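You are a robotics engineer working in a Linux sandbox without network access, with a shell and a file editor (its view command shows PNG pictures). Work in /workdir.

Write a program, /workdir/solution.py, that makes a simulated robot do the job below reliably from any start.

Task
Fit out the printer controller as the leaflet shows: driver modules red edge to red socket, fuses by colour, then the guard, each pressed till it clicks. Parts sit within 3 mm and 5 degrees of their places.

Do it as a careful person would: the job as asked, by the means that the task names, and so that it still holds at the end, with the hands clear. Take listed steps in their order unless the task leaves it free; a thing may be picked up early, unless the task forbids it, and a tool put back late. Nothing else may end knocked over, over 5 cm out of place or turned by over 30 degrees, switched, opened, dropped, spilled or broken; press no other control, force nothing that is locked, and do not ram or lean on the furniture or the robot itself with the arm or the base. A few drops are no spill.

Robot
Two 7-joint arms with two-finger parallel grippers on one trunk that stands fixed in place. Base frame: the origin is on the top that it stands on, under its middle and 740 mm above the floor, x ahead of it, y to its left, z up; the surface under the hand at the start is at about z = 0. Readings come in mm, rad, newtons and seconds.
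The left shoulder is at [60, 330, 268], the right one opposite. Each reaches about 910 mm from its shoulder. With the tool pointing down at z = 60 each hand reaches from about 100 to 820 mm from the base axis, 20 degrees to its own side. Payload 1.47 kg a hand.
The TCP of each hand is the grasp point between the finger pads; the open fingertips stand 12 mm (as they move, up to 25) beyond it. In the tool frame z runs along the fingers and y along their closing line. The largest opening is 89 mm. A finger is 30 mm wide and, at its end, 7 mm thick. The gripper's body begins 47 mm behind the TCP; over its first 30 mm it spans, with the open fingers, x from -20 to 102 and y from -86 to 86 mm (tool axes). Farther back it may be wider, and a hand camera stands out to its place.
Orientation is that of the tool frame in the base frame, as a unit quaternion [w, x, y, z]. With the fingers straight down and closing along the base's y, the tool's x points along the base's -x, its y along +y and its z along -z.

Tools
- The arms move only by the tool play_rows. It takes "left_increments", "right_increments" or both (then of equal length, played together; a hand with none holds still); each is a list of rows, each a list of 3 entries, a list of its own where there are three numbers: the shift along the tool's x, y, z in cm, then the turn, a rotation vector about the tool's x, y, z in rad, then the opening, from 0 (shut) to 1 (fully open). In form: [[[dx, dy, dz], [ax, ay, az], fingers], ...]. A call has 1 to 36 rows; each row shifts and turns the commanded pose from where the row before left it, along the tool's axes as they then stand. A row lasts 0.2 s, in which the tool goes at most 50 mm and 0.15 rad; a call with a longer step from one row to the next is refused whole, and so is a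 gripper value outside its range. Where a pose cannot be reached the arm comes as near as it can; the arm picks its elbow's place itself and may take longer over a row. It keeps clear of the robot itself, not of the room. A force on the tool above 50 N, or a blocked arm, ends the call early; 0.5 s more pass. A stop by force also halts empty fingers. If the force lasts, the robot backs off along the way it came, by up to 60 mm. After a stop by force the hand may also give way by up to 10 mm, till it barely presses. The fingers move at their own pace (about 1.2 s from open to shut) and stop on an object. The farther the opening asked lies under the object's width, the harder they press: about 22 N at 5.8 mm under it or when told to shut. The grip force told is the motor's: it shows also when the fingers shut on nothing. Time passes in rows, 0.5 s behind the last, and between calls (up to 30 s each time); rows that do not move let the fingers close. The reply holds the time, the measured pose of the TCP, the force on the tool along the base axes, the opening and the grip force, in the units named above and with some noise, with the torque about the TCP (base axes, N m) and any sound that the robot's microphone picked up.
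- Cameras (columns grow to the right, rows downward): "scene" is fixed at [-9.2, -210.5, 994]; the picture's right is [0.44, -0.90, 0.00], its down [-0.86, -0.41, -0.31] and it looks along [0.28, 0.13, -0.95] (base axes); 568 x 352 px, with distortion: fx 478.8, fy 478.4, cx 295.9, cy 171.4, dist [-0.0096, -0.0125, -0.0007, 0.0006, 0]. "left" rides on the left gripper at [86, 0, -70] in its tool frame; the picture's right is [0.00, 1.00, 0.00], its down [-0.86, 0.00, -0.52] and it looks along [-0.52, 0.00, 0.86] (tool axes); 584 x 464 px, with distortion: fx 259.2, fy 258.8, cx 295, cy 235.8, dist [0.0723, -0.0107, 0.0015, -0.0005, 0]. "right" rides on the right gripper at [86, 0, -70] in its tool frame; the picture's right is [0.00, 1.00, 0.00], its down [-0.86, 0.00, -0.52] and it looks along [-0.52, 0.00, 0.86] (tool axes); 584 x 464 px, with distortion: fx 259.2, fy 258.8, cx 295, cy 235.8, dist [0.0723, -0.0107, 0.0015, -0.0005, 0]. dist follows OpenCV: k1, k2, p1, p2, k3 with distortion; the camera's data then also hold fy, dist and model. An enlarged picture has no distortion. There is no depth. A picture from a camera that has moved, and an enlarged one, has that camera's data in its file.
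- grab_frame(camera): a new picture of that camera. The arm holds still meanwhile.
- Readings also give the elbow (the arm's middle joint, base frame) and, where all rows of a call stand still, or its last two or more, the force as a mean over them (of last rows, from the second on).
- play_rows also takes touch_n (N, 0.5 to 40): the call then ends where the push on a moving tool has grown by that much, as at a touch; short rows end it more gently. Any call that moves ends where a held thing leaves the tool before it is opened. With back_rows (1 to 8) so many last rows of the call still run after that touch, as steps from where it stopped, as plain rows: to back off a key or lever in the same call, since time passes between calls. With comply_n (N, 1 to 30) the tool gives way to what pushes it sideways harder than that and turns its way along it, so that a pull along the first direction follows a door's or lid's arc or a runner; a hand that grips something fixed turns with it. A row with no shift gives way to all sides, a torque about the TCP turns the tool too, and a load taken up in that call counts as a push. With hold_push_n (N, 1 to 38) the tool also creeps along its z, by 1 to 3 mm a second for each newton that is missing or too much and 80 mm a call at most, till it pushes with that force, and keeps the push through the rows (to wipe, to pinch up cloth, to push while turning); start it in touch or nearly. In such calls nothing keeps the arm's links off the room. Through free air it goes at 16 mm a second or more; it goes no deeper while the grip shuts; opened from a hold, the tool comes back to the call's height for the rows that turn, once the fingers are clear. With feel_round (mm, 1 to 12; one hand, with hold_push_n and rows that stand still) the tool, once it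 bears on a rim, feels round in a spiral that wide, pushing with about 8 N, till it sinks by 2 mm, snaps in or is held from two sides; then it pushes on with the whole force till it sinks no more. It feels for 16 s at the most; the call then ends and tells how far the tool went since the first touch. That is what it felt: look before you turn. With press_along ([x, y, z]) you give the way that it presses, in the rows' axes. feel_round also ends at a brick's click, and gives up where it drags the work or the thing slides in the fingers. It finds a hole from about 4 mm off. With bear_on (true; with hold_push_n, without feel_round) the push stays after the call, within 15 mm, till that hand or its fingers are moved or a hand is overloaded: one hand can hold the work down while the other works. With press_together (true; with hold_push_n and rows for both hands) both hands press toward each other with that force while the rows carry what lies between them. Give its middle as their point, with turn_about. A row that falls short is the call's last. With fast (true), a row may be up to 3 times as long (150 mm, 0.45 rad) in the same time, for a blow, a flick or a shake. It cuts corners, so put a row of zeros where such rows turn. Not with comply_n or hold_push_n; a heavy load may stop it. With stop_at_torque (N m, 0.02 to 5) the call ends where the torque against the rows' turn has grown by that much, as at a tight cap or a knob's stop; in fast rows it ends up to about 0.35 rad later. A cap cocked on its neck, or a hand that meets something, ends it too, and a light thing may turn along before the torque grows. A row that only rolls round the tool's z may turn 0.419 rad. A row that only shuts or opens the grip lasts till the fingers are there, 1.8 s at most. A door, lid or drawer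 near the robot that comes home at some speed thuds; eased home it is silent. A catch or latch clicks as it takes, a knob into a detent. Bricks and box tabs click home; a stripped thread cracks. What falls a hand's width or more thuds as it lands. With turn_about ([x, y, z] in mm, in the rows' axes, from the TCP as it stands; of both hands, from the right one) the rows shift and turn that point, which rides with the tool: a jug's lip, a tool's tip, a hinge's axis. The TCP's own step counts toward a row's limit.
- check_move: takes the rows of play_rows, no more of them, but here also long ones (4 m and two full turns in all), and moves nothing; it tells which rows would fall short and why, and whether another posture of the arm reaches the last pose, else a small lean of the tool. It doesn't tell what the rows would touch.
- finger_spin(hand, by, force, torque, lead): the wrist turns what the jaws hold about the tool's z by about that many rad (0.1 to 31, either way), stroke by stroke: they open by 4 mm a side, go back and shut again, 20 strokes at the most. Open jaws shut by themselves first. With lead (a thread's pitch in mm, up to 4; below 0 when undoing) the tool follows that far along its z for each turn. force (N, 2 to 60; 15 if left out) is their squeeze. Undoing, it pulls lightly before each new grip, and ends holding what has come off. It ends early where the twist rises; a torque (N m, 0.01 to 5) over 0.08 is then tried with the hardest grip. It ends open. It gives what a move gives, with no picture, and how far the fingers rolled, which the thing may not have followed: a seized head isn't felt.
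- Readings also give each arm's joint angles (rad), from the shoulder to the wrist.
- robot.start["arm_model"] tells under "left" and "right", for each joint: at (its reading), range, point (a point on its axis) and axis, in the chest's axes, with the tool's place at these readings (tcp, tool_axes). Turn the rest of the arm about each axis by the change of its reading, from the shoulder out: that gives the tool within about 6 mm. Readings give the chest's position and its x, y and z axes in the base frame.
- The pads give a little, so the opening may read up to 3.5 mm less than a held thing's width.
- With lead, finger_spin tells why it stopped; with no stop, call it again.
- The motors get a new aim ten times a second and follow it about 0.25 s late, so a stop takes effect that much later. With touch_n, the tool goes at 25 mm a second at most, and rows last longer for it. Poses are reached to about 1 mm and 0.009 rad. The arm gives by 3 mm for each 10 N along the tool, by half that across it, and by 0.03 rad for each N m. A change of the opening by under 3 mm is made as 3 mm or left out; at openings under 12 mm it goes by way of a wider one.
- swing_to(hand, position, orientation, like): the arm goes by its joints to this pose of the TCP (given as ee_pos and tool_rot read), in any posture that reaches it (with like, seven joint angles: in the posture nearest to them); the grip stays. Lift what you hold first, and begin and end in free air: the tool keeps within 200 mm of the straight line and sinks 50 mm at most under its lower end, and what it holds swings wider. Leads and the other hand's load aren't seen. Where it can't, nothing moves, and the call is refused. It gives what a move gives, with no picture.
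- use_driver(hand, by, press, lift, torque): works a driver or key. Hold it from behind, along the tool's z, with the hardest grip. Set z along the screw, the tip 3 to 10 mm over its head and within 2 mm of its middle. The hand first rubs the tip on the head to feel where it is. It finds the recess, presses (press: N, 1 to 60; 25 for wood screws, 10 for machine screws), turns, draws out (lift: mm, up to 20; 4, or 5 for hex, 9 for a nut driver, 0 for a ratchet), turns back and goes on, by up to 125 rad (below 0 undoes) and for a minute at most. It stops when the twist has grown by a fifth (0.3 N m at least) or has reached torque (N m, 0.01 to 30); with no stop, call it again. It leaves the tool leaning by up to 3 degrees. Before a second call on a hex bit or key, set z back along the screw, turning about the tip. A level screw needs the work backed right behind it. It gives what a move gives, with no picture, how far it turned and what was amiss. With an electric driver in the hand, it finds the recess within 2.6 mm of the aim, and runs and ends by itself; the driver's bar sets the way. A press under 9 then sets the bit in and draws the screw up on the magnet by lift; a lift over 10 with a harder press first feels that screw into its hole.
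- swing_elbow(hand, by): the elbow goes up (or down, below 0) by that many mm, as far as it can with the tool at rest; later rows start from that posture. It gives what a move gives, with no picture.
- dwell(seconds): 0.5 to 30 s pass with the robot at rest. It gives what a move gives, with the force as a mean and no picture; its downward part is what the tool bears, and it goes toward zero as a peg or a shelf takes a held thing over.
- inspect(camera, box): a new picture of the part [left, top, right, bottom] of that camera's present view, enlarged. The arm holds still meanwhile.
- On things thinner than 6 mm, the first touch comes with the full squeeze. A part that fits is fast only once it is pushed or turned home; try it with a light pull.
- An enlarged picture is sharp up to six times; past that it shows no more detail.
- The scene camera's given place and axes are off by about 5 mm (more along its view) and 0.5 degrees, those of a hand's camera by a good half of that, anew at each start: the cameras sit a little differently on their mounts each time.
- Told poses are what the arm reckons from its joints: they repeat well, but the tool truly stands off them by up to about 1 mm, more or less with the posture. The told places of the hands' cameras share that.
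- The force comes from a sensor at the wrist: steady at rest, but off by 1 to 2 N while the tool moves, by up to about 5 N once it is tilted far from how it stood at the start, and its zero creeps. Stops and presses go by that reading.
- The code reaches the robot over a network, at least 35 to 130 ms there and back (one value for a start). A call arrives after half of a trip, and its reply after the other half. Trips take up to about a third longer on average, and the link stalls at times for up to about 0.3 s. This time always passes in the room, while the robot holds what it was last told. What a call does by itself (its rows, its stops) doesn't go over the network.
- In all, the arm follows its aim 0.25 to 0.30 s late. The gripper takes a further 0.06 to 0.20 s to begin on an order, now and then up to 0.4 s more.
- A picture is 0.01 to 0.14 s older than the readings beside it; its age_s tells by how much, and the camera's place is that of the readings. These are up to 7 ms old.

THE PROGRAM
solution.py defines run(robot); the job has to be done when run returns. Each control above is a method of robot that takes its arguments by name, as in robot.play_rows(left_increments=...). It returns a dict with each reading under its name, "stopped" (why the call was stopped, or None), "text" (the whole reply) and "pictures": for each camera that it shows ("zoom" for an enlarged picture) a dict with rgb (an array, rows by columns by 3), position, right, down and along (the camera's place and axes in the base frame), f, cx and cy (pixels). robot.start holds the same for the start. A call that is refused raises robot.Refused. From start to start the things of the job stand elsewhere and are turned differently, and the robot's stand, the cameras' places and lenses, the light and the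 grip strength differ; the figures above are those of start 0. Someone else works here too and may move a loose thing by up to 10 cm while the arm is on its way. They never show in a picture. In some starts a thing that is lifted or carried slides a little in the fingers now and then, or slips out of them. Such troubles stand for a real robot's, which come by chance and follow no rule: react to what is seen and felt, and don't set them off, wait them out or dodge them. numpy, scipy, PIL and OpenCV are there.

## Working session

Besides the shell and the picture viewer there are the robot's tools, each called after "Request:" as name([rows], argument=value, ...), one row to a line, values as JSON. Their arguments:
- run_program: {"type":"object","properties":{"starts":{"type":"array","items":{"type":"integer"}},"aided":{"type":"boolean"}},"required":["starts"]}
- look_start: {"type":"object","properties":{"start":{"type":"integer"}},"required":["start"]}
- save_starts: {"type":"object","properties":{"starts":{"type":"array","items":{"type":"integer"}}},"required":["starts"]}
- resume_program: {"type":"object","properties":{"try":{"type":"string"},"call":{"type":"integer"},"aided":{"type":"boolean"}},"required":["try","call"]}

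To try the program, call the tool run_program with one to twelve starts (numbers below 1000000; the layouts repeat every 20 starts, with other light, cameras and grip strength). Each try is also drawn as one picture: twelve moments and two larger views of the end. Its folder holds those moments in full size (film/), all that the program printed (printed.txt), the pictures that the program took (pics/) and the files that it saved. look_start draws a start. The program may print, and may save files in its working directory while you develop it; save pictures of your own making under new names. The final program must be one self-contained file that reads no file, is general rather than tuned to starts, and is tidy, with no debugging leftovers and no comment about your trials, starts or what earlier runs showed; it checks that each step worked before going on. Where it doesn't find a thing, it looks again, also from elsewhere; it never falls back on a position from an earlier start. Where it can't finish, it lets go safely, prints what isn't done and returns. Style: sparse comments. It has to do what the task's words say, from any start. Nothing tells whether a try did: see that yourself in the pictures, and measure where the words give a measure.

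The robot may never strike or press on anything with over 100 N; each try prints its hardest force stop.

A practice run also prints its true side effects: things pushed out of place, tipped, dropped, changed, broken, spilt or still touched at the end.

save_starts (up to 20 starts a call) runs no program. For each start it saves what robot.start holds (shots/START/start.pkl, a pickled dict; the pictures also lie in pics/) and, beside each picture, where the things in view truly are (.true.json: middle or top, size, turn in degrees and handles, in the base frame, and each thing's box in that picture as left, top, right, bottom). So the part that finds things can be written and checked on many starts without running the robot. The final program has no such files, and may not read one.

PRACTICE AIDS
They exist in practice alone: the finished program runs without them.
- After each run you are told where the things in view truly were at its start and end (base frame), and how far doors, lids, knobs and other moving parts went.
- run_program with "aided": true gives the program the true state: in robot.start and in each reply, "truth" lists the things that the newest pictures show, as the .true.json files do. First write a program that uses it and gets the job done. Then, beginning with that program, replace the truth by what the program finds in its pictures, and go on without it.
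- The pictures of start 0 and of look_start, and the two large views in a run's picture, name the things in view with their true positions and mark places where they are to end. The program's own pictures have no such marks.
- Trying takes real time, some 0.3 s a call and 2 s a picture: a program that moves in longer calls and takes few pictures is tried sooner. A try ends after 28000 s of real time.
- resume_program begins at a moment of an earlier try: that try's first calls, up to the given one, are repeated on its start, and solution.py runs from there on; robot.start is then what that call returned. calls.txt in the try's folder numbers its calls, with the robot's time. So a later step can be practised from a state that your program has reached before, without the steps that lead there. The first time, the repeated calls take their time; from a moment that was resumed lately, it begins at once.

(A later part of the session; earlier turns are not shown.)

```bash
cd /workdir; ls -la dev; wc -l dev/p*.py
```

```text
total 244
drwxr-xr-x 2 agent agent  4096 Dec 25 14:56 .
drwxr-xr-x 8 agent agent  4096 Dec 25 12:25 ..
-rw-r--r-- 1 agent agent  2619 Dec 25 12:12 base.py
-rwxr-xr-x 1 agent agent   116 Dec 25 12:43 build.sh
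-rw-r--r-- 1 agent agent  1811 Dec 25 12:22 ctl.pkl
-rw-r--r-- 1 agent agent  1237 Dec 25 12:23 ctl2.pkl
-rw-r--r-- 1 agent agent  5680 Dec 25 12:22 eng0.py
-rwxr-xr-x 1 agent agent   335 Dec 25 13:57 lg.sh
-rwxr-xr-x 1 agent agent   708 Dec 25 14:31 lg2.sh
-rw-r--r-- 1 agent agent  1348 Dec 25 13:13 m_board.py
-rw-r--r-- 1 agent agent  2427 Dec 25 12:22 m_ctl.py
-rw-r--r-- 1 agent agent  1549 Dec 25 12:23 m_ctl2.py
-rw-r--r-- 1 agent agent  1110 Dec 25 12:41 m_guard.py
-rw-r--r-- 1 agent agent  1670 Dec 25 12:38 m_parts.py
-rw-r--r-- 1 agent agent   595 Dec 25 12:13 mont.py
-rw-r--r-- 1 agent agent  4370 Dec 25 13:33 p1_geo.py
-rw-r--r-- 1 agent agent 11837 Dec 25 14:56 p2_models.py
-rw-r--r-- 1 agent agent 14768 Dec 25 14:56 p3_vis.py
-rw-r--r-- 1 agent agent  9467 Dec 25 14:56 p4_arm.py
-rw-r--r-- 1 agent agent  9195 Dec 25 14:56 p5_task.py
-rw-r--r-- 1 agent agent 18542 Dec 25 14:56 p6_job.py
-rw-r--r-- 1 agent agent  1175 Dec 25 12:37 parts0.pkl
-rw-r--r-- 1 agent agent   250 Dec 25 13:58 pics.py
-rw-r--r-- 1 agent agent   992 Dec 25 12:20 rect.py
-rw-r--r-- 1 agent agent   930 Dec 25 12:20 show.py
-rw-r--r-- 1 agent agent   284 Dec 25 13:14 t1.py
-rw-r--r-- 1 agent agent   592 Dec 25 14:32 t_a.py
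-rw-r--r-- 1 agent agent  1614 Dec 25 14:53 t_b.py
-rw-r--r-- 1 agent agent  2651 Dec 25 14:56 t_common.py
-rw-r--r-- 1 agent agent  1044 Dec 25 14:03 t_dbg.py
-rw-r--r-- 1 agent agent  1114 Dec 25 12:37 t_dims.py
-rw-r--r-- 1 agent agent  2560 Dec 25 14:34 t_fitdims.py
-rw-r--r-- 1 agent agent  1280 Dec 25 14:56 t_parts.py
-rw-r--r-- 1 agent agent   769 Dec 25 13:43 t_plan.py
-rw-r--r-- 1 agent agent  1574 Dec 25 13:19 t_scene.py
-rw-r--r-- 1 agent agent   395 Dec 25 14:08 t_screen.py
-rw-r--r-- 1 agent agent  2137 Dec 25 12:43 x1.py
-rw-r--r-- 1 agent agent  1772 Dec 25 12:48 x2.py
-rw-r--r-- 1 agent agent  2666 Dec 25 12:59 x3.py
-rw-r--r-- 1 agent agent  1270 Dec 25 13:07 x4.py
-rw-r--r-- 1 agent agent   602 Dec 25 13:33 x5.py
-rw-r--r-- 1 agent agent  2373 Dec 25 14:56 x6.py
-rw-r--r-- 1 agent agent   339 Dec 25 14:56 x7.py
-rw-r--r-- 1 agent agent  1335 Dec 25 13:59 x8.py
-rw-r--r-- 1 agent agent   702 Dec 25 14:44 x9.py
-rw-r--r-- 1 agent agent  2910 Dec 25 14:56 x_common.py
  132 dev/p1_geo.py
  251 dev/p2_models.py
  289 dev/p3_vis.py
  204 dev/p4_arm.py
  180 dev/p5_task.py
  360 dev/p6_job.py
    7 dev/pics.py
 1423 total
```

```bash
cd /workdir/dev; cat p1_geo.py p2_models.py
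```

```text
"""Fits out the printer controller: four driver modules, two fuses, then the guard.

Lengths are in mm. Poses are 4x4 matrices. Things are modelled as sets of boxes; they are found
by colour, measured by fitting the models' edges to enlarged pictures, and turned upright by
setting them down and gripping them anew.
"""
import collections
import copy
import functools
import itertools

import cv2
import numpy as np
from scipy.optimize import least_squares
from scipy.spatial.transform import Rotation

X, Y, Z = EYE = np.eye(3)
rad, norm, inv = np.radians, np.linalg.norm, np.linalg.inv
rng = np.random.default_rng(0)


# ---------------------------------------------------------------- geometry

def turn(vector):
    return Rotation.from_rotvec(vector).as_matrix()


def turn_vector(R):
    return Rotation.from_matrix(R).as_rotvec()


def unit(v):
    return v / (norm(v, axis=-1, keepdims=True) + 1e-12)


def angle(a, b):
    return np.degrees(np.arccos(np.clip(np.sum(unit(a) * unit(b), -1), -1, 1)))


def pose(R=EYE, t=(0, 0, 0)):
    R, t = np.asarray(R, float), np.asarray(t, float)
    T = np.zeros(np.broadcast_shapes(R.shape[:-2], t.shape[:-1]) + (4, 4))
    T[..., :3, :3], T[..., :3, 3], T[..., 3, 3] = R, t, 1
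    return T


def shift(t):
    return pose(EYE, t)


def apply(T, points):
    return np.asarray(points, float) @ T[:3, :3].T + T[:3, 3]


def nudge(T, step, about):
    """T shifted by step[:3] and turned by step[3:] round its own point `about`."""
    R = turn(step[..., 3:]) @ T[..., :3, :3]
    return pose(R, T[..., :3, 3] + (T[..., :3, :3] - R) @ about + step[..., :3])


def apart(A, B, about=(0, 0, 0)):
    return (norm(apply(A, about) - apply(B, about)),
            np.degrees(norm(turn_vector(A[:3, :3].T @ B[:3, :3]))))


def align(a, b):
    """The least turn that takes direction a to b."""
    return turn(unit(np.cross(a, b)) * rad(angle(a, b))[..., None])


def sphere(n):
    k = np.arange(n) + 0.5
    z, a = 1 - 2 * k / n, k * np.pi * (3 - 5 ** 0.5)
    return np.stack([np.sqrt(1 - z * z) * np.cos(a), np.sqrt(1 - z * z) * np.sin(a), z], 1)


def grid(*axes):
    return np.stack(np.meshgrid(*axes, indexing="ij"), -1).reshape(-1, len(axes)).astype(float)


def ray_hits(origins, ways, boxes):
    """How far each ray runs to each box (centre, half size); inf where it misses."""
    near, far = -np.inf, np.inf
    for k in range(3):
        rate = 1 / np.where(np.abs(ways[:, k]) < 1e-9, 1e-9, ways[:, k])[:, None]
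        middle = (boxes[:, k] - origins[:, k, None]) * rate
        reach = boxes[:, 3 + k] * np.abs(rate)
        near, far = np.maximum(near, middle - reach), np.minimum(far, middle + reach)
    return np.where((near <= far) & (far > 0), near, np.inf)


def first_hit(origins, ways, shapes):
    """How far each ray runs to the nearest of the shapes (pose, boxes)."""
    runs = np.full(len(ways), np.inf)
    for T, boxes in shapes:
        runs = np.minimum(runs, ray_hits(apply(inv(T), origins), ways @ T[:3, :3], boxes).min(1))
    return runs


def clearance(poses, boxes, obstacles, cap=3.0):
    """How far the boxes, at each of the poses, stay from the obstacles (pose, boxes), up to cap."""
    least = np.full(len(poses), float(cap))
    for (T, fixed), first in itertools.product(obstacles, range(0, len(poses), 1500)):
        local = inv(T) @ poses[first:first + 1500]
        own = local[:, :3, :3].transpose(0, 2, 1)
        between = (boxes[:, :3] @ own + local[:, None, :3, 3])[:, :, None] - fixed[:, :3]
        gap = (np.abs(between) - (boxes[:, 3:] @ np.abs(own))[:, :, None] - fixed[:, 3:]).max(-1)
        n, k, m = np.nonzero(gap < cap)
        crossed = unit(np.cross(own[n][:, :, None], EYE) + 1e-6).reshape(-1, 9, 3)
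        axes = np.concatenate([own[n], crossed], 1)
        more = (np.abs(axes @ between[n, k, m, :, None]) - np.abs(axes) @ fixed[m, 3:, None]
                - np.abs(axes @ local[n, :3, :3]) @ boxes[k, 3:, None])
        np.minimum.at(least, first + n, np.maximum(gap[n, k, m], more.max((1, 2))))
    return least


def corners(boxes):
    return boxes[:, None, :3] + boxes[:, None, 3:] * grid(*[(-1, 1)] * 3)


def grown(boxes, by):
    return boxes + np.repeat([0, by], 3)


def lowest(T, boxes):
    return (T[..., 2, :3] @ corners(boxes).reshape(-1, 3).T).min(-1) + T[..., 2, 3]


def raised(T, by):
    return shift(np.multiply.outer(by, Z)) @ T


# ---------------------------------------------------------------- models

PAINTS = ["blue", "gold", "red", "black", "grey", "pins", "green", "orange", "wood", "paper",
          "not green", "not wood", "not paper"]
DIRECTIONS, NOTHING, HALF_TURN = sphere(500), np.zeros((0, 6)), pose(turn(Z * np.pi))
ATTITUDES = np.array([turn(Z * a) @ align(up, Z) for up in sphere(150) for a in rad(np.arange(0, 360, 15))])
# A box that the pads may pinch along an axis, and wider boxes that they must then miss.
Hold = collections.namedtuple("Hold", "axis centre size keep_off cost for_pressing")


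class Model:
    """Boxes, with sample points along their edges and painted points on their faces."""

    def __init__(self, name, spacing, centre=(0, 0, 0)):
        self.name, self.colour, self.spacing = name, name.split()[0], spacing
        self.centre = np.array(centre, float)
        self.boxes, self.glass, self.edges, self.pitch = NOTHING, NOTHING, np.zeros((0, 14)), np.inf
        self.painted, self.marks, self.faces = np.zeros((0, 7)), np.zeros((0, 4)), None
        self.holds, self.rests, self.prongs, self.grain = [], [], 0, 1.0
        self.span, self.sights = 60, [((0, 0, 2), 70)]
        self.attitudes, self.turns = ATTITUDES, [np.eye(4), HALF_TURN]

    @property
    def solid(self):
        return self.painted[:, :6] if len(self.painted) else self.boxes

    @property
    def bulk(self):
        return np.vstack([self.solid, self.glass])

    def line(self, middle, along, half, n1=Z, n2=Z, rounding=0.0):
        n = max(1, round(2 * half / self.spacing))
        half = max(half - 0.3 - rounding, 0.01)
        rows = [[*(middle + along * half * ((2 * k + 1) / n - 1)), *along, *n1, *n2, rounding, self.pitch]
                for k in range(n)]
        self.edges = np.vstack([self.edges, rows])

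    def box(self, centre, size, paint=None, rounding=0.0, edges="all"):
        centre, half = np.array(centre, float), np.array(size) / 2
        self.boxes = np.vstack([self.boxes, [*centre, *half]])
        if paint:
            self.paint(centre, size, paint)
        for a, i, j in itertools.product(range(3), (-1, 1), (-1, 1)):
            n1, n2 = EYE[a - 1] * i, EYE[a - 2] * j
            if edges == "all" or edges == "upper" and min(n1[2], n2[2]) >= 0 or edges == "upright" and a == 2:
                self.line(centre + (n1 + n2) * half, EYE[a], half[a], n1, n2, rounding)

    def paint(self, centre, size, paint):
        self.painted = np.vstack([self.painted, [*centre, *np.array(size) / 2, PAINTS.index(paint)]])

    def outline(self, centre, width, length, corner=0):
        for side in (-1, 1):
            self.line(np.array(centre) + Y * side * length / 2, X, width / 2 - corner)
            self.line(np.array(centre) + X * side * width / 2, Y, length / 2 - corner)

    def mark(self, points, paint):
        self.marks = np.vstack([self.marks, np.c_[points, np.full(len(points), PAINTS.index(paint))]])

    def hold(self, axis, centre, size, keep_off=NOTHING, cost=0.0, for_pressing=False):
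        self.holds.append(Hold(axis, np.array(centre, float), np.array(size, float), keep_off, cost, for_pressing))

    def seen_from(self, ways):
        """For each viewing direction the painted points in sight: x, y, z, paint (-1 pads)."""
        if len(self.marks):
            return np.where(ways[:, 2, None, None] < -0.2, self.marks, -1).astype(np.float32)
        if self.faces is None:
            reach = norm(corners(self.solid) - self.centre, axis=2).max()
            sheet = grid(*[np.linspace(-reach, reach, 34)] * 2, [-60])
            self.grain, seen = (2 * reach / 33) ** 2, []
            for way in DIRECTIONS:
                origins = self.centre + sheet @ align(Z, way).T
                runs = ray_hits(origins, np.tile(way, (len(sheet), 1)), self.painted)
                hit = np.isfinite(runs.min(1))
                seen.append(np.c_[origins[hit] + runs.min(1)[hit, None] * way,
                                  self.painted[runs.argmin(1)[hit], 6]])
            self.faces = np.full((len(seen), max(map(len, seen)), 4), -1, np.float32)
            for face, points in zip(self.faces, seen):
                face[:len(points)] = points
        return self.faces[(ways @ DIRECTIONS.T).argmax(1)]

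    def contour(self, eye, reach=0):
        """The edge points in sight from `eye` with no like edge within `reach`, and their directions."""
        edges = self.edges[self.edges[:, 13] > 3 * reach]
        at, along, n1, n2 = (edges[:, k:k + 3] for k in (0, 3, 6, 9))
        ray = unit(eye - at)
        f1, f2 = (ray * n1).sum(1), (ray * n2).sum(1)
        out = unit(np.cross(along, ray))
        out *= np.sign((out * (n1 + n2)).sum(1))[:, None]
        out = np.where(((f1 > 0) & (f2 > 0))[:, None], unit(n1 + n2), out)
        ok = np.maximum(f1, f2) > 0.1
        ok[ok] = np.isinf(ray_hits((at + 0.06 * (n1 + n2))[ok], ray[ok], self.boxes)).all(1)
        return (at + edges[:, 12:13] * (out - n1 - n2))[ok], along[ok]


class Thing:
    """A model at a pose. With a carrier (an arm, the controller) it rides along."""

    def __init__(self, model, T, carrier=None):
        self.model, self.carrier = model, carrier
        self.pose = T

    @property
    def pose(self):
        return self.carrier.pose @ self.local if self.carrier else self.local

    @pose.setter
    def pose(self, T):
        self.local = inv(self.carrier.pose) @ T if self.carrier else T

    @property
    def centre(self):
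        return apply(self.pose, self.model.centre)

    @property
    def shape(self):
        return self.pose, self.model.solid


def make_module(colour):
    """Origin between the headers' undersides; the red edge lies at -x."""
    m = Model(colour + " module", 1.2, (0, 0, 10.6))
    m.box((0, 0, 3.3), (15.3, 20.4, 1.6), "grey", 0.1)
    for side, paint in ((-1, "red"), (1, "black")):
        m.box((6.55 * side, 0, 1.25), (2.2, 20.2, 2.5), paint, 0.1)
        m.box((7 * side, 0, 4.7), (1.3, 20.2, 1.2), paint, 0.1)
        m.paint((6.35 * side, 0, -3), (0.7, 18.5, 6), "pins")
        for k in range(8):
            m.box((6.35 * side, 2.54 * (k - 3.5), -3), (0.7, 0.7, 6), edges="upright")
    m.box((0, 0, 5.55), (12, 15, 2.9), rounding=0.1)
    for k in range(6):
        m.box((0, 2.77 * (k - 2.5), 12), (12, 1.15, 10), rounding=0.1)
    m.paint((0, 0, 10.55), (12, 15, 12.9), colour)
    base = np.array([[0, 0, 0, 7.65, 10.2, 6]])
    for axis, cost in ((0, 0.2), (1, 0)):
        m.hold(axis, (0, 0, 10.55), (12, 15, 12.9), base, cost, True)
        m.hold(axis, (0, 0, 2.5), (15.3, 20.4, 4), cost=0.7)
    m.hold(2, (0, 0, 5.5), (13.4, 15, 23), cost=0.6)
    m.rests = turn(rad([97 * Y, -97 * Y, 102 * X, -102 * X]))
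    m.prongs, m.turns = 6, [np.eye(4)]
    return m


def make_fuse(colour):
    """Origin under the body, between the blades."""
    m = Model(colour + " fuse", 0.8, (0, 0, 6.3))
    m.box((0, 0, 5.25), (18.7, 4, 10.5), colour, 0.55)
    m.box((0, 0, 11.5), (19.25, 5.5, 2), colour, 0.55)
    for side in (-1, 1):
        m.box((4.62 * side, 0, -3.25), (5.1, 0.65, 6.5), "grey", 0.1)
    m.hold(0, (0, 0, 8.5), (19.2, 4.6, 8))
    m.hold(1, (0, 0, 9), (19, 5.4, 7), for_pressing=True)
    m.hold(2, (0, 0, 3), (14.5, 0.65, 19), cost=0.8)
    m.rests = turn(rad([86 * X, -86 * X]))
    m.prongs = 6.5
    return m


SOCKETS = [(x, 22, 8.8) for x in (-48, -16, 16, 48)]
HOLDERS = [(-52, -24, 8.7), (-16, -24, 8.7)]
POSTS = grid((-83, 83), (-44, 44))
STANDS = [(-30, 55, 8.4), (30, 55, 8.4)]
GUARD_SEAT = (0, 0, 32)


def make_controller():
    """Origin on top of the circuit board, in its middle."""
    m = Model("controller", 2.0)
    m.box((0, 0, -0.8), (150, 84, 1.6))
    m.box((0, 0, -24), (200, 110, 32), edges=None)
    for x, y, z in SOCKETS:
        for side in (-1, 1):
            m.pitch = 4
            m.box((x + 6.35 * side, y, z / 2), (4, 22.6, z), rounding=0.2, edges="upper")
            m.pitch = 1.8
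            for k in range(8):
                m.outline((x + 6.35 * side, y + 2.54 * (k - 3.5), z + 0.02), 1.39, 1.39)
        m.box((x, 38.5, 4), (12, 5, 8), edges=None)
        m.mark(grid([x - 6.35], y + np.linspace(-9, 9, 10), [z]), "red")
    for (x, y, z), colour in zip(HOLDERS, ("red", "blue")):
        m.pitch = 5
        m.box((x, y, z / 2), (23.9, 8.8, z), rounding=0.5, edges="upper")
        m.box((x, -35, -0.05), (24.2, 8.2, 0.2), edges=None)
        m.pitch = 2.5
        for side in (-1, 1):
            m.outline((x + 4.65 * side, y, z + 0.02), 5.9, 1.8)
        m.mark(grid(x + np.array([-10, -9, 9, 10]), (-37, -35, -33), [0]), colour)
    m.box((21, -19, 0.85), (13.8, 13.8, 1.7), edges=None)
    m.box((59.4, -19, 6), (11, 24, 12), edges=None)
    m.box((43, -18, 5), (8, 20, 10), edges=None)
    for x, y in POSTS:
        m.box((x, y, 15.5), (9, 9, 47), edges=None)
        m.mark(grid([x], [y], np.linspace(0, 30, 8)), "orange")
    m.mark(grid(np.linspace(-70, 70, 15), (-8, -2, 4), [0]), "green")
    m.mark(grid((-71, 71), np.linspace(-30, 30, 7), [0]), "green")
    m.mark(grid((-80, 80), np.linspace(-30, 30, 7), [0]), "not green")
    m.mark(grid(np.linspace(-60, 60, 9), (-47, 47), [0]), "not green")
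    return m


def make_board():
    """The board that the parts come on. Origin on its top, in the middle."""
    m = Model("board", 2.0)
    m.box((0, 0, -4.5), (130, 150, 9), rounding=0.5, edges="upper")
    for x, y in grid((-30, 30), (-35, 15)):
        m.box((x, y, 5.2), (10.2, 24, 10.4), rounding=0.5, edges="upper")
        m.mark(grid([x], y + np.linspace(-8, 8, 5), [9]), "not wood")
    for x, y, z in STANDS:
        for side in (-1, 1):
            m.box((x, y + 3.4 * side, z / 2), (22, 5, z), rounding=0.4, edges="upper")
        m.mark(grid(x + np.linspace(-8, 8, 5), (y - 3, y + 3), [7]), "not wood")
    m.mark(grid((-60, -48, -10, 0, 10, 48, 60), np.linspace(-70, 70, 9), [0]), "wood")
    m.mark(grid((-77, -70, 70, 77), np.linspace(-70, 70, 7), [0]), "not wood")
    m.mark(grid(np.linspace(-60, 60, 7), (-87, -80, 80, 87), [0]), "not wood")
    return m


def make_leaflet():
    """Origin in the middle of the lower edge; y runs up the sheet."""
    m = Model("leaflet", 4.0)
    m.outline((0, 148.5, 0.02), 420, 297)
    m.box((0, 148.5, -45), (420, 297, 90), edges=None)
    m.mark(grid(np.linspace(-205, 205, 18), (3, 14, 130, 150, 290), [0]), "paper")
    m.mark(grid((-207, -196, 196, 207), np.linspace(10, 280, 12), [0]), "paper")
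    m.mark(grid(np.linspace(-205, 205, 18), (-18, -7), [0]), "not paper")
    m.mark(grid((-228, -217, 217, 228), np.linspace(10, 280, 12), [0]), "not paper")
    return m


def make_guard():
    """Origin in the middle of the clear plate's underside."""
    m = Model("orange guard", 1.5, (0, 0, 13))
    m.box((0, 0, 13), (48, 14, 18), "orange", 2.2)
    m.outline((0, 0, 4), 182, 104, corner=7)
    for (x, y), a in itertools.product(POSTS, np.arange(16) * np.pi / 8):
        m.line(np.array([x + 3 * np.cos(a), y + 3 * np.sin(a), 4]), turn(Z * a) @ Y, 0.1)
    m.glass = np.array([[0, 0, 2, 91, 52, 2.0]])
    m.hold(1, (0, 0, 14), (26, 14, 12), m.glass, for_pressing=True)
    m.attitudes = np.vstack([ATTITUDES[ATTITUDES[:, 2, 2] > 0.75], turn(np.outer(rad(np.arange(0, 360, 6)), Z))])
    m.prongs, m.span = 7, 130
    m.sights = [((0, 0, 10), 120)] + [((x, y, 0), 60) for x, y in POSTS]
    return m


TABLE = np.eye(4), np.array([[300, 0, -50, 1500, 1500, 50.0]])
CONTROLLER, BOARD, LEAFLET, GUARD = make_controller(), make_board(), make_leaflet(), make_guard()
LYING = {CONTROLLER: shift(Z * 39.2), LEAFLET: pose(turn(X * rad(63.2))), BOARD: shift(Z * 8.8)}
BLUE_MODULE, GOLD_MODULE = make_module("blue"), make_module("gold")
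RED_FUSE, BLUE_FUSE = make_fuse("red"), make_fuse("blue")
STEPS = list(zip([BLUE_MODULE] * 3 + [GOLD_MODULE, RED_FUSE, BLUE_FUSE, GUARD], SOCKETS + HOLDERS + [GUARD_SEAT]))
```

```bash
cd /workdir/dev; cat p3_vis.py
```

```text
# ---------------------------------------------------------------- vision

def ramp(value, low, high):
    return np.clip((value - low) / (high - low), 0, 1)


def colours(rgb):
    """How much each pixel looks like each colour, from 0 to 1. The table counts as neutral grey."""
    r, g, b = cv2.split(cv2.GaussianBlur(rgb, (0, 0), 1.0))

    def over(p, q):
        return (p - q) / (p + q + 10)

    warm, yellow = over(r, g), over(g, b)
    low, high = np.minimum(np.minimum(r, g), b), np.maximum(np.maximum(r, g), b)
    return {"blue": ramp(over(b, r), 0.1, 0.22) * ramp(over(b, g), 0.04, 0.12),
            "gold": ramp(yellow, 0.3, 0.42) * ramp(warm, 0.35, 0.27) * ramp(warm, -0.03, 0.04),
            "red": ramp(warm, 0.18, 0.3) * ramp(yellow - 0.15 * warm, 0.16, 0.06),
            "green": ramp(over(g, np.maximum(r, b)), 0.06, 0.16),
            "orange": ramp(warm, 0.24, 0.32) * ramp(yellow, 0.08, 0.18),
            "wood": ramp(over(r, b), 0.12, 0.2) * ramp(yellow, 0.42, 0.34) * ramp(warm, 0.28, 0.22),
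            "plain": ramp(over(high, low), 0.27, 0.17),
            "paper": ramp(over(r, b), 0.025, 0.05) * ramp(over(high, low), 0.18, 0.13) * ramp(low, 45, 65),
            "light": high / np.median(high)}


def balance(view):
    """Gains that make the table, the largest plain surface, neutral."""
    plain = view.rgb[(view.colour["plain"] > 0.9) & (view.colour["light"] > 0.6)]
    return 1 / np.median(plain / (plain.mean(1, keepdims=True) + 0.01), 0)


class View:
    """An enlarged picture, its camera's pose, and the shapes that stand in the way of sight."""

    def __init__(self, picture, camera, gains, screens):
        self.pose, self.f, self.middle = camera, picture["f"], np.array([picture["cx"], picture["cy"]])
        self.rgb = (picture["rgb"] * gains).astype(np.float32)
        self.size = np.array(self.rgb.shape[1::-1])
        self.soft = cv2.GaussianBlur(np.sqrt(self.rgb / 255), (0, 0), 0.8)
        self.colour = colours(self.rgb)
        self.screens, self.maps, self.depth, self.slack = list(screens), None, None, 0

    @property
    def eye(self):
        return self.pose[:3, 3]

    def past(self, shapes, slack=0):
        """The same view with more in the way, and with colours counted up to `slack` mm off."""
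        view = copy.copy(self)
        view.screens, view.maps, view.slack = self.screens + list(shapes), None, slack
        return view

    def project(self, points):
        q = (points - self.eye) @ self.pose[:3, :3]
        return q[..., :2] / np.maximum(q[..., 2:], 1) * self.f + self.middle

    def ray(self, pixels):
        flat = (np.asarray(pixels, float) - self.middle) / self.f
        return unit(np.concatenate([flat, np.ones_like(flat[..., :1])], -1) @ self.pose[:3, :3].T)

    def inside(self, pixels, margin=0):
        return ((pixels >= margin) & (pixels <= self.size - 1 - margin)).all(-1)

    def clear(self, points):
        ways = unit(self.eye - points)
        return first_hit(points, ways, self.screens) > norm(points - self.eye, axis=1)

    def uncovered(self, shapes, depth=np.inf):
        """1 for each pixel in which none of the shapes lies nearer than `depth`, else 0."""
        rows, columns = np.arange(2, self.size[1], 4), np.arange(2, self.size[0], 4)
        rays = self.ray(grid(rows, columns)[:, ::-1])
        free = first_hit(np.tile(self.eye, (len(rays), 1)), rays, shapes) >= depth
        return cv2.resize(free.reshape(len(rows), -1).astype(np.float32), tuple(self.size))

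    def paint_maps(self, depth):
        """Per paint, the evidence of each pixel; none where something nearer than `depth` hides it."""
        if self.maps is None:
            c, scale, self.depth = self.colour, self.f / depth, depth
            dark = ramp(c["light"], 0.75, 0.5)
            maps = {k: 2 * c[k] - 1 for k in ("blue", "gold", "red", "orange", "wood", "paper")}
            maps.update({"not " + k: -3 * c[k] for k in ("green", "wood", "paper")})
            maps["green"] = c["green"] - 0.2
            maps["black"] = c["plain"] * (0.3 + 1.2 * dark) - 0.8
            maps["grey"] = c["plain"] * (1.1 - 0.3 * dark) - 0.8
            maps["pins"] = np.minimum(1, 3.5 * cv2.GaussianBlur(c["gold"], (0, 0), 0.8 * scale)) - 0.5
            free, reach = self.uncovered(self.screens, depth), np.ones([2 * round(self.slack * scale) + 1] * 2)
            stack = [cv2.dilate(cv2.GaussianBlur(maps[k], (0, 0), max(0.7, 0.3 * scale)), reach) * free
                     for k in PAINTS]
            self.maps = np.pad(np.stack(stack), ((0, 1), (1, 1), (1, 1)))
        return self.maps

    def blobs(self, colours, known, ground):
        """Patches of the colours that the known shapes do not explain: their areas and places."""
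        free = self.uncovered(known)
        for colour in colours:
            mask = (self.colour[colour] * free > 0.5).astype(np.uint8)
            _, _, stats, middles = cv2.connectedComponentsWithStats(cv2.morphologyEx(mask, cv2.MORPH_CLOSE, np.ones((3, 3))))
            rays = self.ray(middles[1:])
            runs = first_hit(np.tile(self.eye, (len(rays), 1)), rays, ground) - 10
            areas = stats[1:, cv2.CC_STAT_AREA] * (runs / self.f) ** 2
            yield from ((area, self.eye + ray * run) for area, ray, run in zip(areas, rays, runs) if 8 < area < 2500)


def spots(views, colours, near, known):
    """For each colour that all the views see round `near`, the point where they see most of it."""
    steps, frees, found = grid(*[np.arange(-18, 19, 2)] * 3), [view.uncovered(known) for view in views], {}
    for colour in colours:
        votes = np.exp(-(steps ** 2).sum(1) / 900)
        for view, free in zip(views, frees):
            blurred = cv2.GaussianBlur(view.colour[colour] * free, (0, 0), 3.5 * view.f / norm(near - view.eye))
            votes = votes * cv2.remap(blurred, view.project(near + steps)[None].astype(np.float32), None, 1)[0]
        if votes.max() > 0.04 ** len(views):
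            found[colour] = near + steps[votes.argmax()]
    return found


def paint_score(model, poses, views):
    total = np.zeros(len(poses))
    for view in views:
        local = (inv(view.pose) @ poses).astype(np.float32)
        centres = local[:, :3, :3] @ model.centre + local[:, :3, 3]
        maps = view.paint_maps(np.median(norm(centres, axis=1)))
        area = np.ones(len(poses)) if len(model.marks) else (view.depth / norm(centres, axis=1)) ** 2
        ways = np.einsum("nji,nj->ni", local[:, :3, :3], unit(centres))
        for k in range(0, len(poses), 500):
            part, seen = local[k:k + 500], model.seen_from(ways[k:k + 500])
            q = seen[..., :3] @ part[:, :3, :3].transpose(0, 2, 1) + part[:, None, :3, 3]
            at = np.clip(q[..., :2] / np.maximum(q[..., 2:], 1) * view.f + view.middle + 1.5, 0, view.size + 1)
            at = at.astype(int)
            total[k:k + 500] += area[k:k + 500] * maps[seen[..., 3].astype(int), at[..., 1], at[..., 0]].sum(1)
    return total * model.grain


def climb(model, T, views, spread, rounds=7, count=120):
    """The pose near T whose paints agree best with the pictures. Rows of `spread` are search steps."""
    for k in range(rounds):
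        steps = rng.normal(size=(count, len(spread))) @ spread * 0.72 ** k
        steps[0] = 0
        scores = paint_score(model, nudge(T, steps, model.centre), views)
        T = nudge(T, steps[np.argsort(-scores)[:count // 12]].mean(0), model.centre)
    return T, paint_score(model, T[None], views)[0]


def edge_matches(model, T, view, reach):
    """Model edge points, the picture's edges within `reach` mm of them, and how many were sought."""
    points, along = model.contour(apply(inv(T), view.eye), reach)
    world = apply(T, points)
    scale = view.f / norm(apply(T, model.centre) - view.eye)
    span = max(2, round(reach * scale))
    at = view.project(world)
    way = view.project(world + along @ T[:3, :3].T) - at
    ok = view.inside(at, span + 3) & (norm(way, axis=1) > 0.3 * scale) & view.clear(world)
    points, at, way = points[ok], at[ok], unit(way[ok])
    normal = way[:, ::-1] * (-1, 1)
    if not len(at):
        return points, at, normal, 0
    steps = np.arange(-span - 2, span + 3)
    profile = 0
    for slide in (-0.25 * scale, 0, 0.25 * scale):
        where = (at[:, None] + steps[:, None] * normal[:, None] + slide * way[:, None]).astype(np.float32)
        profile = profile + cv2.remap(view.soft, where, None, cv2.INTER_LINEAR) / 3
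    slope = norm(profile[:, 2:] - profile[:, :-2], axis=2) / 2
    peak = (slope[:, 1:-1] >= slope[:, 2:]) & (slope[:, 1:-1] > slope[:, :-2])
    best = (np.minimum(slope[:, 1:-1], 0.05) * peak * np.exp(-1.5 * (steps[2:-2] / span) ** 2)).argmax(1)
    rows = np.arange(len(best))
    before, top, after = (slope[rows, best + k] for k in range(3))
    offset = steps[2:-2][best] + 0.5 * (before - after) / np.minimum(before - 2 * top + after, -1e-6)
    ok = (top > 0.012) & peak[rows, best]
    return points[ok], (at + offset[:, None] * normal)[ok], normal[ok], len(at)


def fit_edges(model, T, views, reaches=(1.2, 0.8, 0.6, 0.4, 0.3), free=np.eye(6), firmness=1e-3):
    """T refined on the pictures' edges, and the share of the model's edges that they bear out."""
    start = T
    for reach in reaches:
        matches = [edge_matches(model, T, view, reach) for view in views]
        for _ in range(3):
            rows, misses, pixel = [], [], []
            for view, (points, at, normal, _) in zip(views, matches):
                world = apply(T, points)
                across = unit(np.cross(view.ray(at), view.ray(at + normal[:, ::-1] * (1, -1))))
                rows.append(np.c_[across, np.cross(world - apply(T, model.centre), across)] @ free.T)
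                misses.append(((view.eye - world) * across).sum(1))
                pixel.append(norm(world - view.eye, axis=1) / view.f)
            rows, misses, pixel = map(np.concatenate, (rows, misses, pixel))
            weights = 1 / (1 + (3 * misses / reach) ** 2) ** 2
            drift = np.r_[apply(T, model.centre) - apply(start, model.centre),
                          turn_vector(T[:3, :3] @ start[:3, :3].T)]
            prior = free * (firmness * np.array([1, 1, 1, 100, 100, 100]))
            step = np.linalg.solve((rows.T * weights) @ rows + prior @ free.T,
                                   (rows.T * weights) @ misses - prior @ drift)
            T = nudge(T, step @ free, model.centre)
    sought = sum(match[3] for match in matches)
    return T, (np.abs(misses) < 0.06 + 0.7 * pixel).sum() / max(sought, 60)


def search_steps(model, T, view, size):
    depth = unit(apply(T, model.centre) - view.eye)
    return np.vstack([np.diag([1.3, 1.3, 1.3, 0.12, 0.12, 0.12]), [*(5 * depth), 0, 0, 0]]) * size


def settle(model, T, views, size=1.0):
    """A part's pose near T and its share of edges."""
    T = climb(model, T, views, search_steps(model, T, views[0], size))[0]
    T = fit_edges(model, T, views, (1.2, 0.8, 0.6, 0.5))[0]
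    return T, np.mean([fit_edges(model, T, [view], (0.5, 0.3), firmness=5)[1] for view in views])


def way_round(model, T, views):
    """T or T after half a turn, whichever the paints bear out, and its paint score."""
    both = np.stack([T, T @ HALF_TURN])
    scores = paint_score(model, both, views)
    return both[scores.argmax()], scores.max() / len(views)


def distinct(poses, scores, count, gap):
    """The best poses that lie more than that many mm or degrees apart."""
    chosen = []
    for k in np.argsort(-scores)[:400]:
        if len(chosen) < count and all(max(apart(poses[k], other)) > gap for other in chosen):
            chosen.append(poses[k])
    return chosen


def find_part(model, near, views):
    """The pose, share of edges and paint score of a part in any attitude whose colour is seen at `near`."""
    across, pull = 0.01 * EYE, 0.01 * model.attitudes @ model.centre
    for view in views:
        way = unit(near - view.eye)
        seen = model.seen_from(way @ model.attitudes)
        own = seen[..., 3:] == PAINTS.index(model.colour)
        middles = ((seen[..., :3] * own).sum(1) + model.centre) / (own.sum(1) + 1)
        flat = EYE - np.outer(way, way)
        across, pull = across + flat, pull + np.einsum("nij,nj->ni", model.attitudes, middles) @ flat
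    poses = pose(model.attitudes, near - pull @ inv(across))
    chosen = distinct(poses, paint_score(model, poses, [view.past([], 0.8) for view in views]), 12, 28)
    rough = [climb(model, T, views, search_steps(model, T, views[0], 1.2), 5, 96) for T in chosen]
    rough.sort(key=lambda found: -found[1])
    finds = []
    for k in range(8):
        if k < 5 or 0.4 < max(finds, key=merit)[1] < 0.8:
            T, share = settle(model, rough[k % len(rough)][0] if k < 5 else max(finds, key=merit)[0], views, 0.6)
            T, score = way_round(model, T, views)
            finds.append((T, share, score))
    return max(finds, key=merit)


def merit(found):
    return found[1] * max(found[2], 0) ** 0.5


def refit(model, T, views, spread, enough=0.85, tries=8, **options):
    """fit_edges from T and, while that falls short, from poses round it."""
    best = T, -1
    for k in range(tries):
        start = nudge(T, rng.normal(size=len(spread)) @ spread * min(k, 1), model.centre)
        best = max(best, fit_edges(model, start, views, **options), key=lambda fit: fit[1])
        if best[1] >= enough:
            break
    return best


def track(model, T, views, slides):
    """A part's pose near T and its share of edges. It may have moved by some of the steps in `slides`."""
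    best = fit_edges(model, T, views, firmness=5)
    for size in (0.3, 0.6, 1, 2):
        if best[1] < 0.78:
            found = fit_edges(model, climb(model, T, views, slides * size, 5, 72)[0], views, firmness=5)
            best = found if found[1] > best[1] + 0.07 else best
    return best


LEVEL, UPRIGHT = np.eye(6)[[0, 1, 5]], np.eye(6)[[0, 1, 2, 5]]


def locate(model, views):
    """Where a big thing lies on the table: its pose and its share of edges."""
    turns = turn(np.outer(rad(np.arange(0, 360, 9)), Z))
    poses = pose(turns[:, None], grid(np.arange(120, 620, 14), np.arange(-480, 360, 14), [0])).reshape(-1, 4, 4)
    poses = poses @ LYING[model]
    rough = distinct(poses, paint_score(model, poses, [view.past([], 7) for view in views]), 10, 30)
    spread = LEVEL * (1, 1, 0, 0, 0, 0.01)
    near = [view.past([], 2.5) for view in views]
    rough = [climb(model, climb(model, T, near, 8 * spread)[0], views, 2 * spread, 4) for T in rough]
    rough.sort(key=lambda found: -found[1])
    fits = [(*refit(model, T, views, 1.5 * spread, 0.7, reaches=(5, 3, 2, 1.5, 1), free=LEVEL), score)
            for T, score in rough[:4]]
    return max(fits, key=merit)[:2]
```

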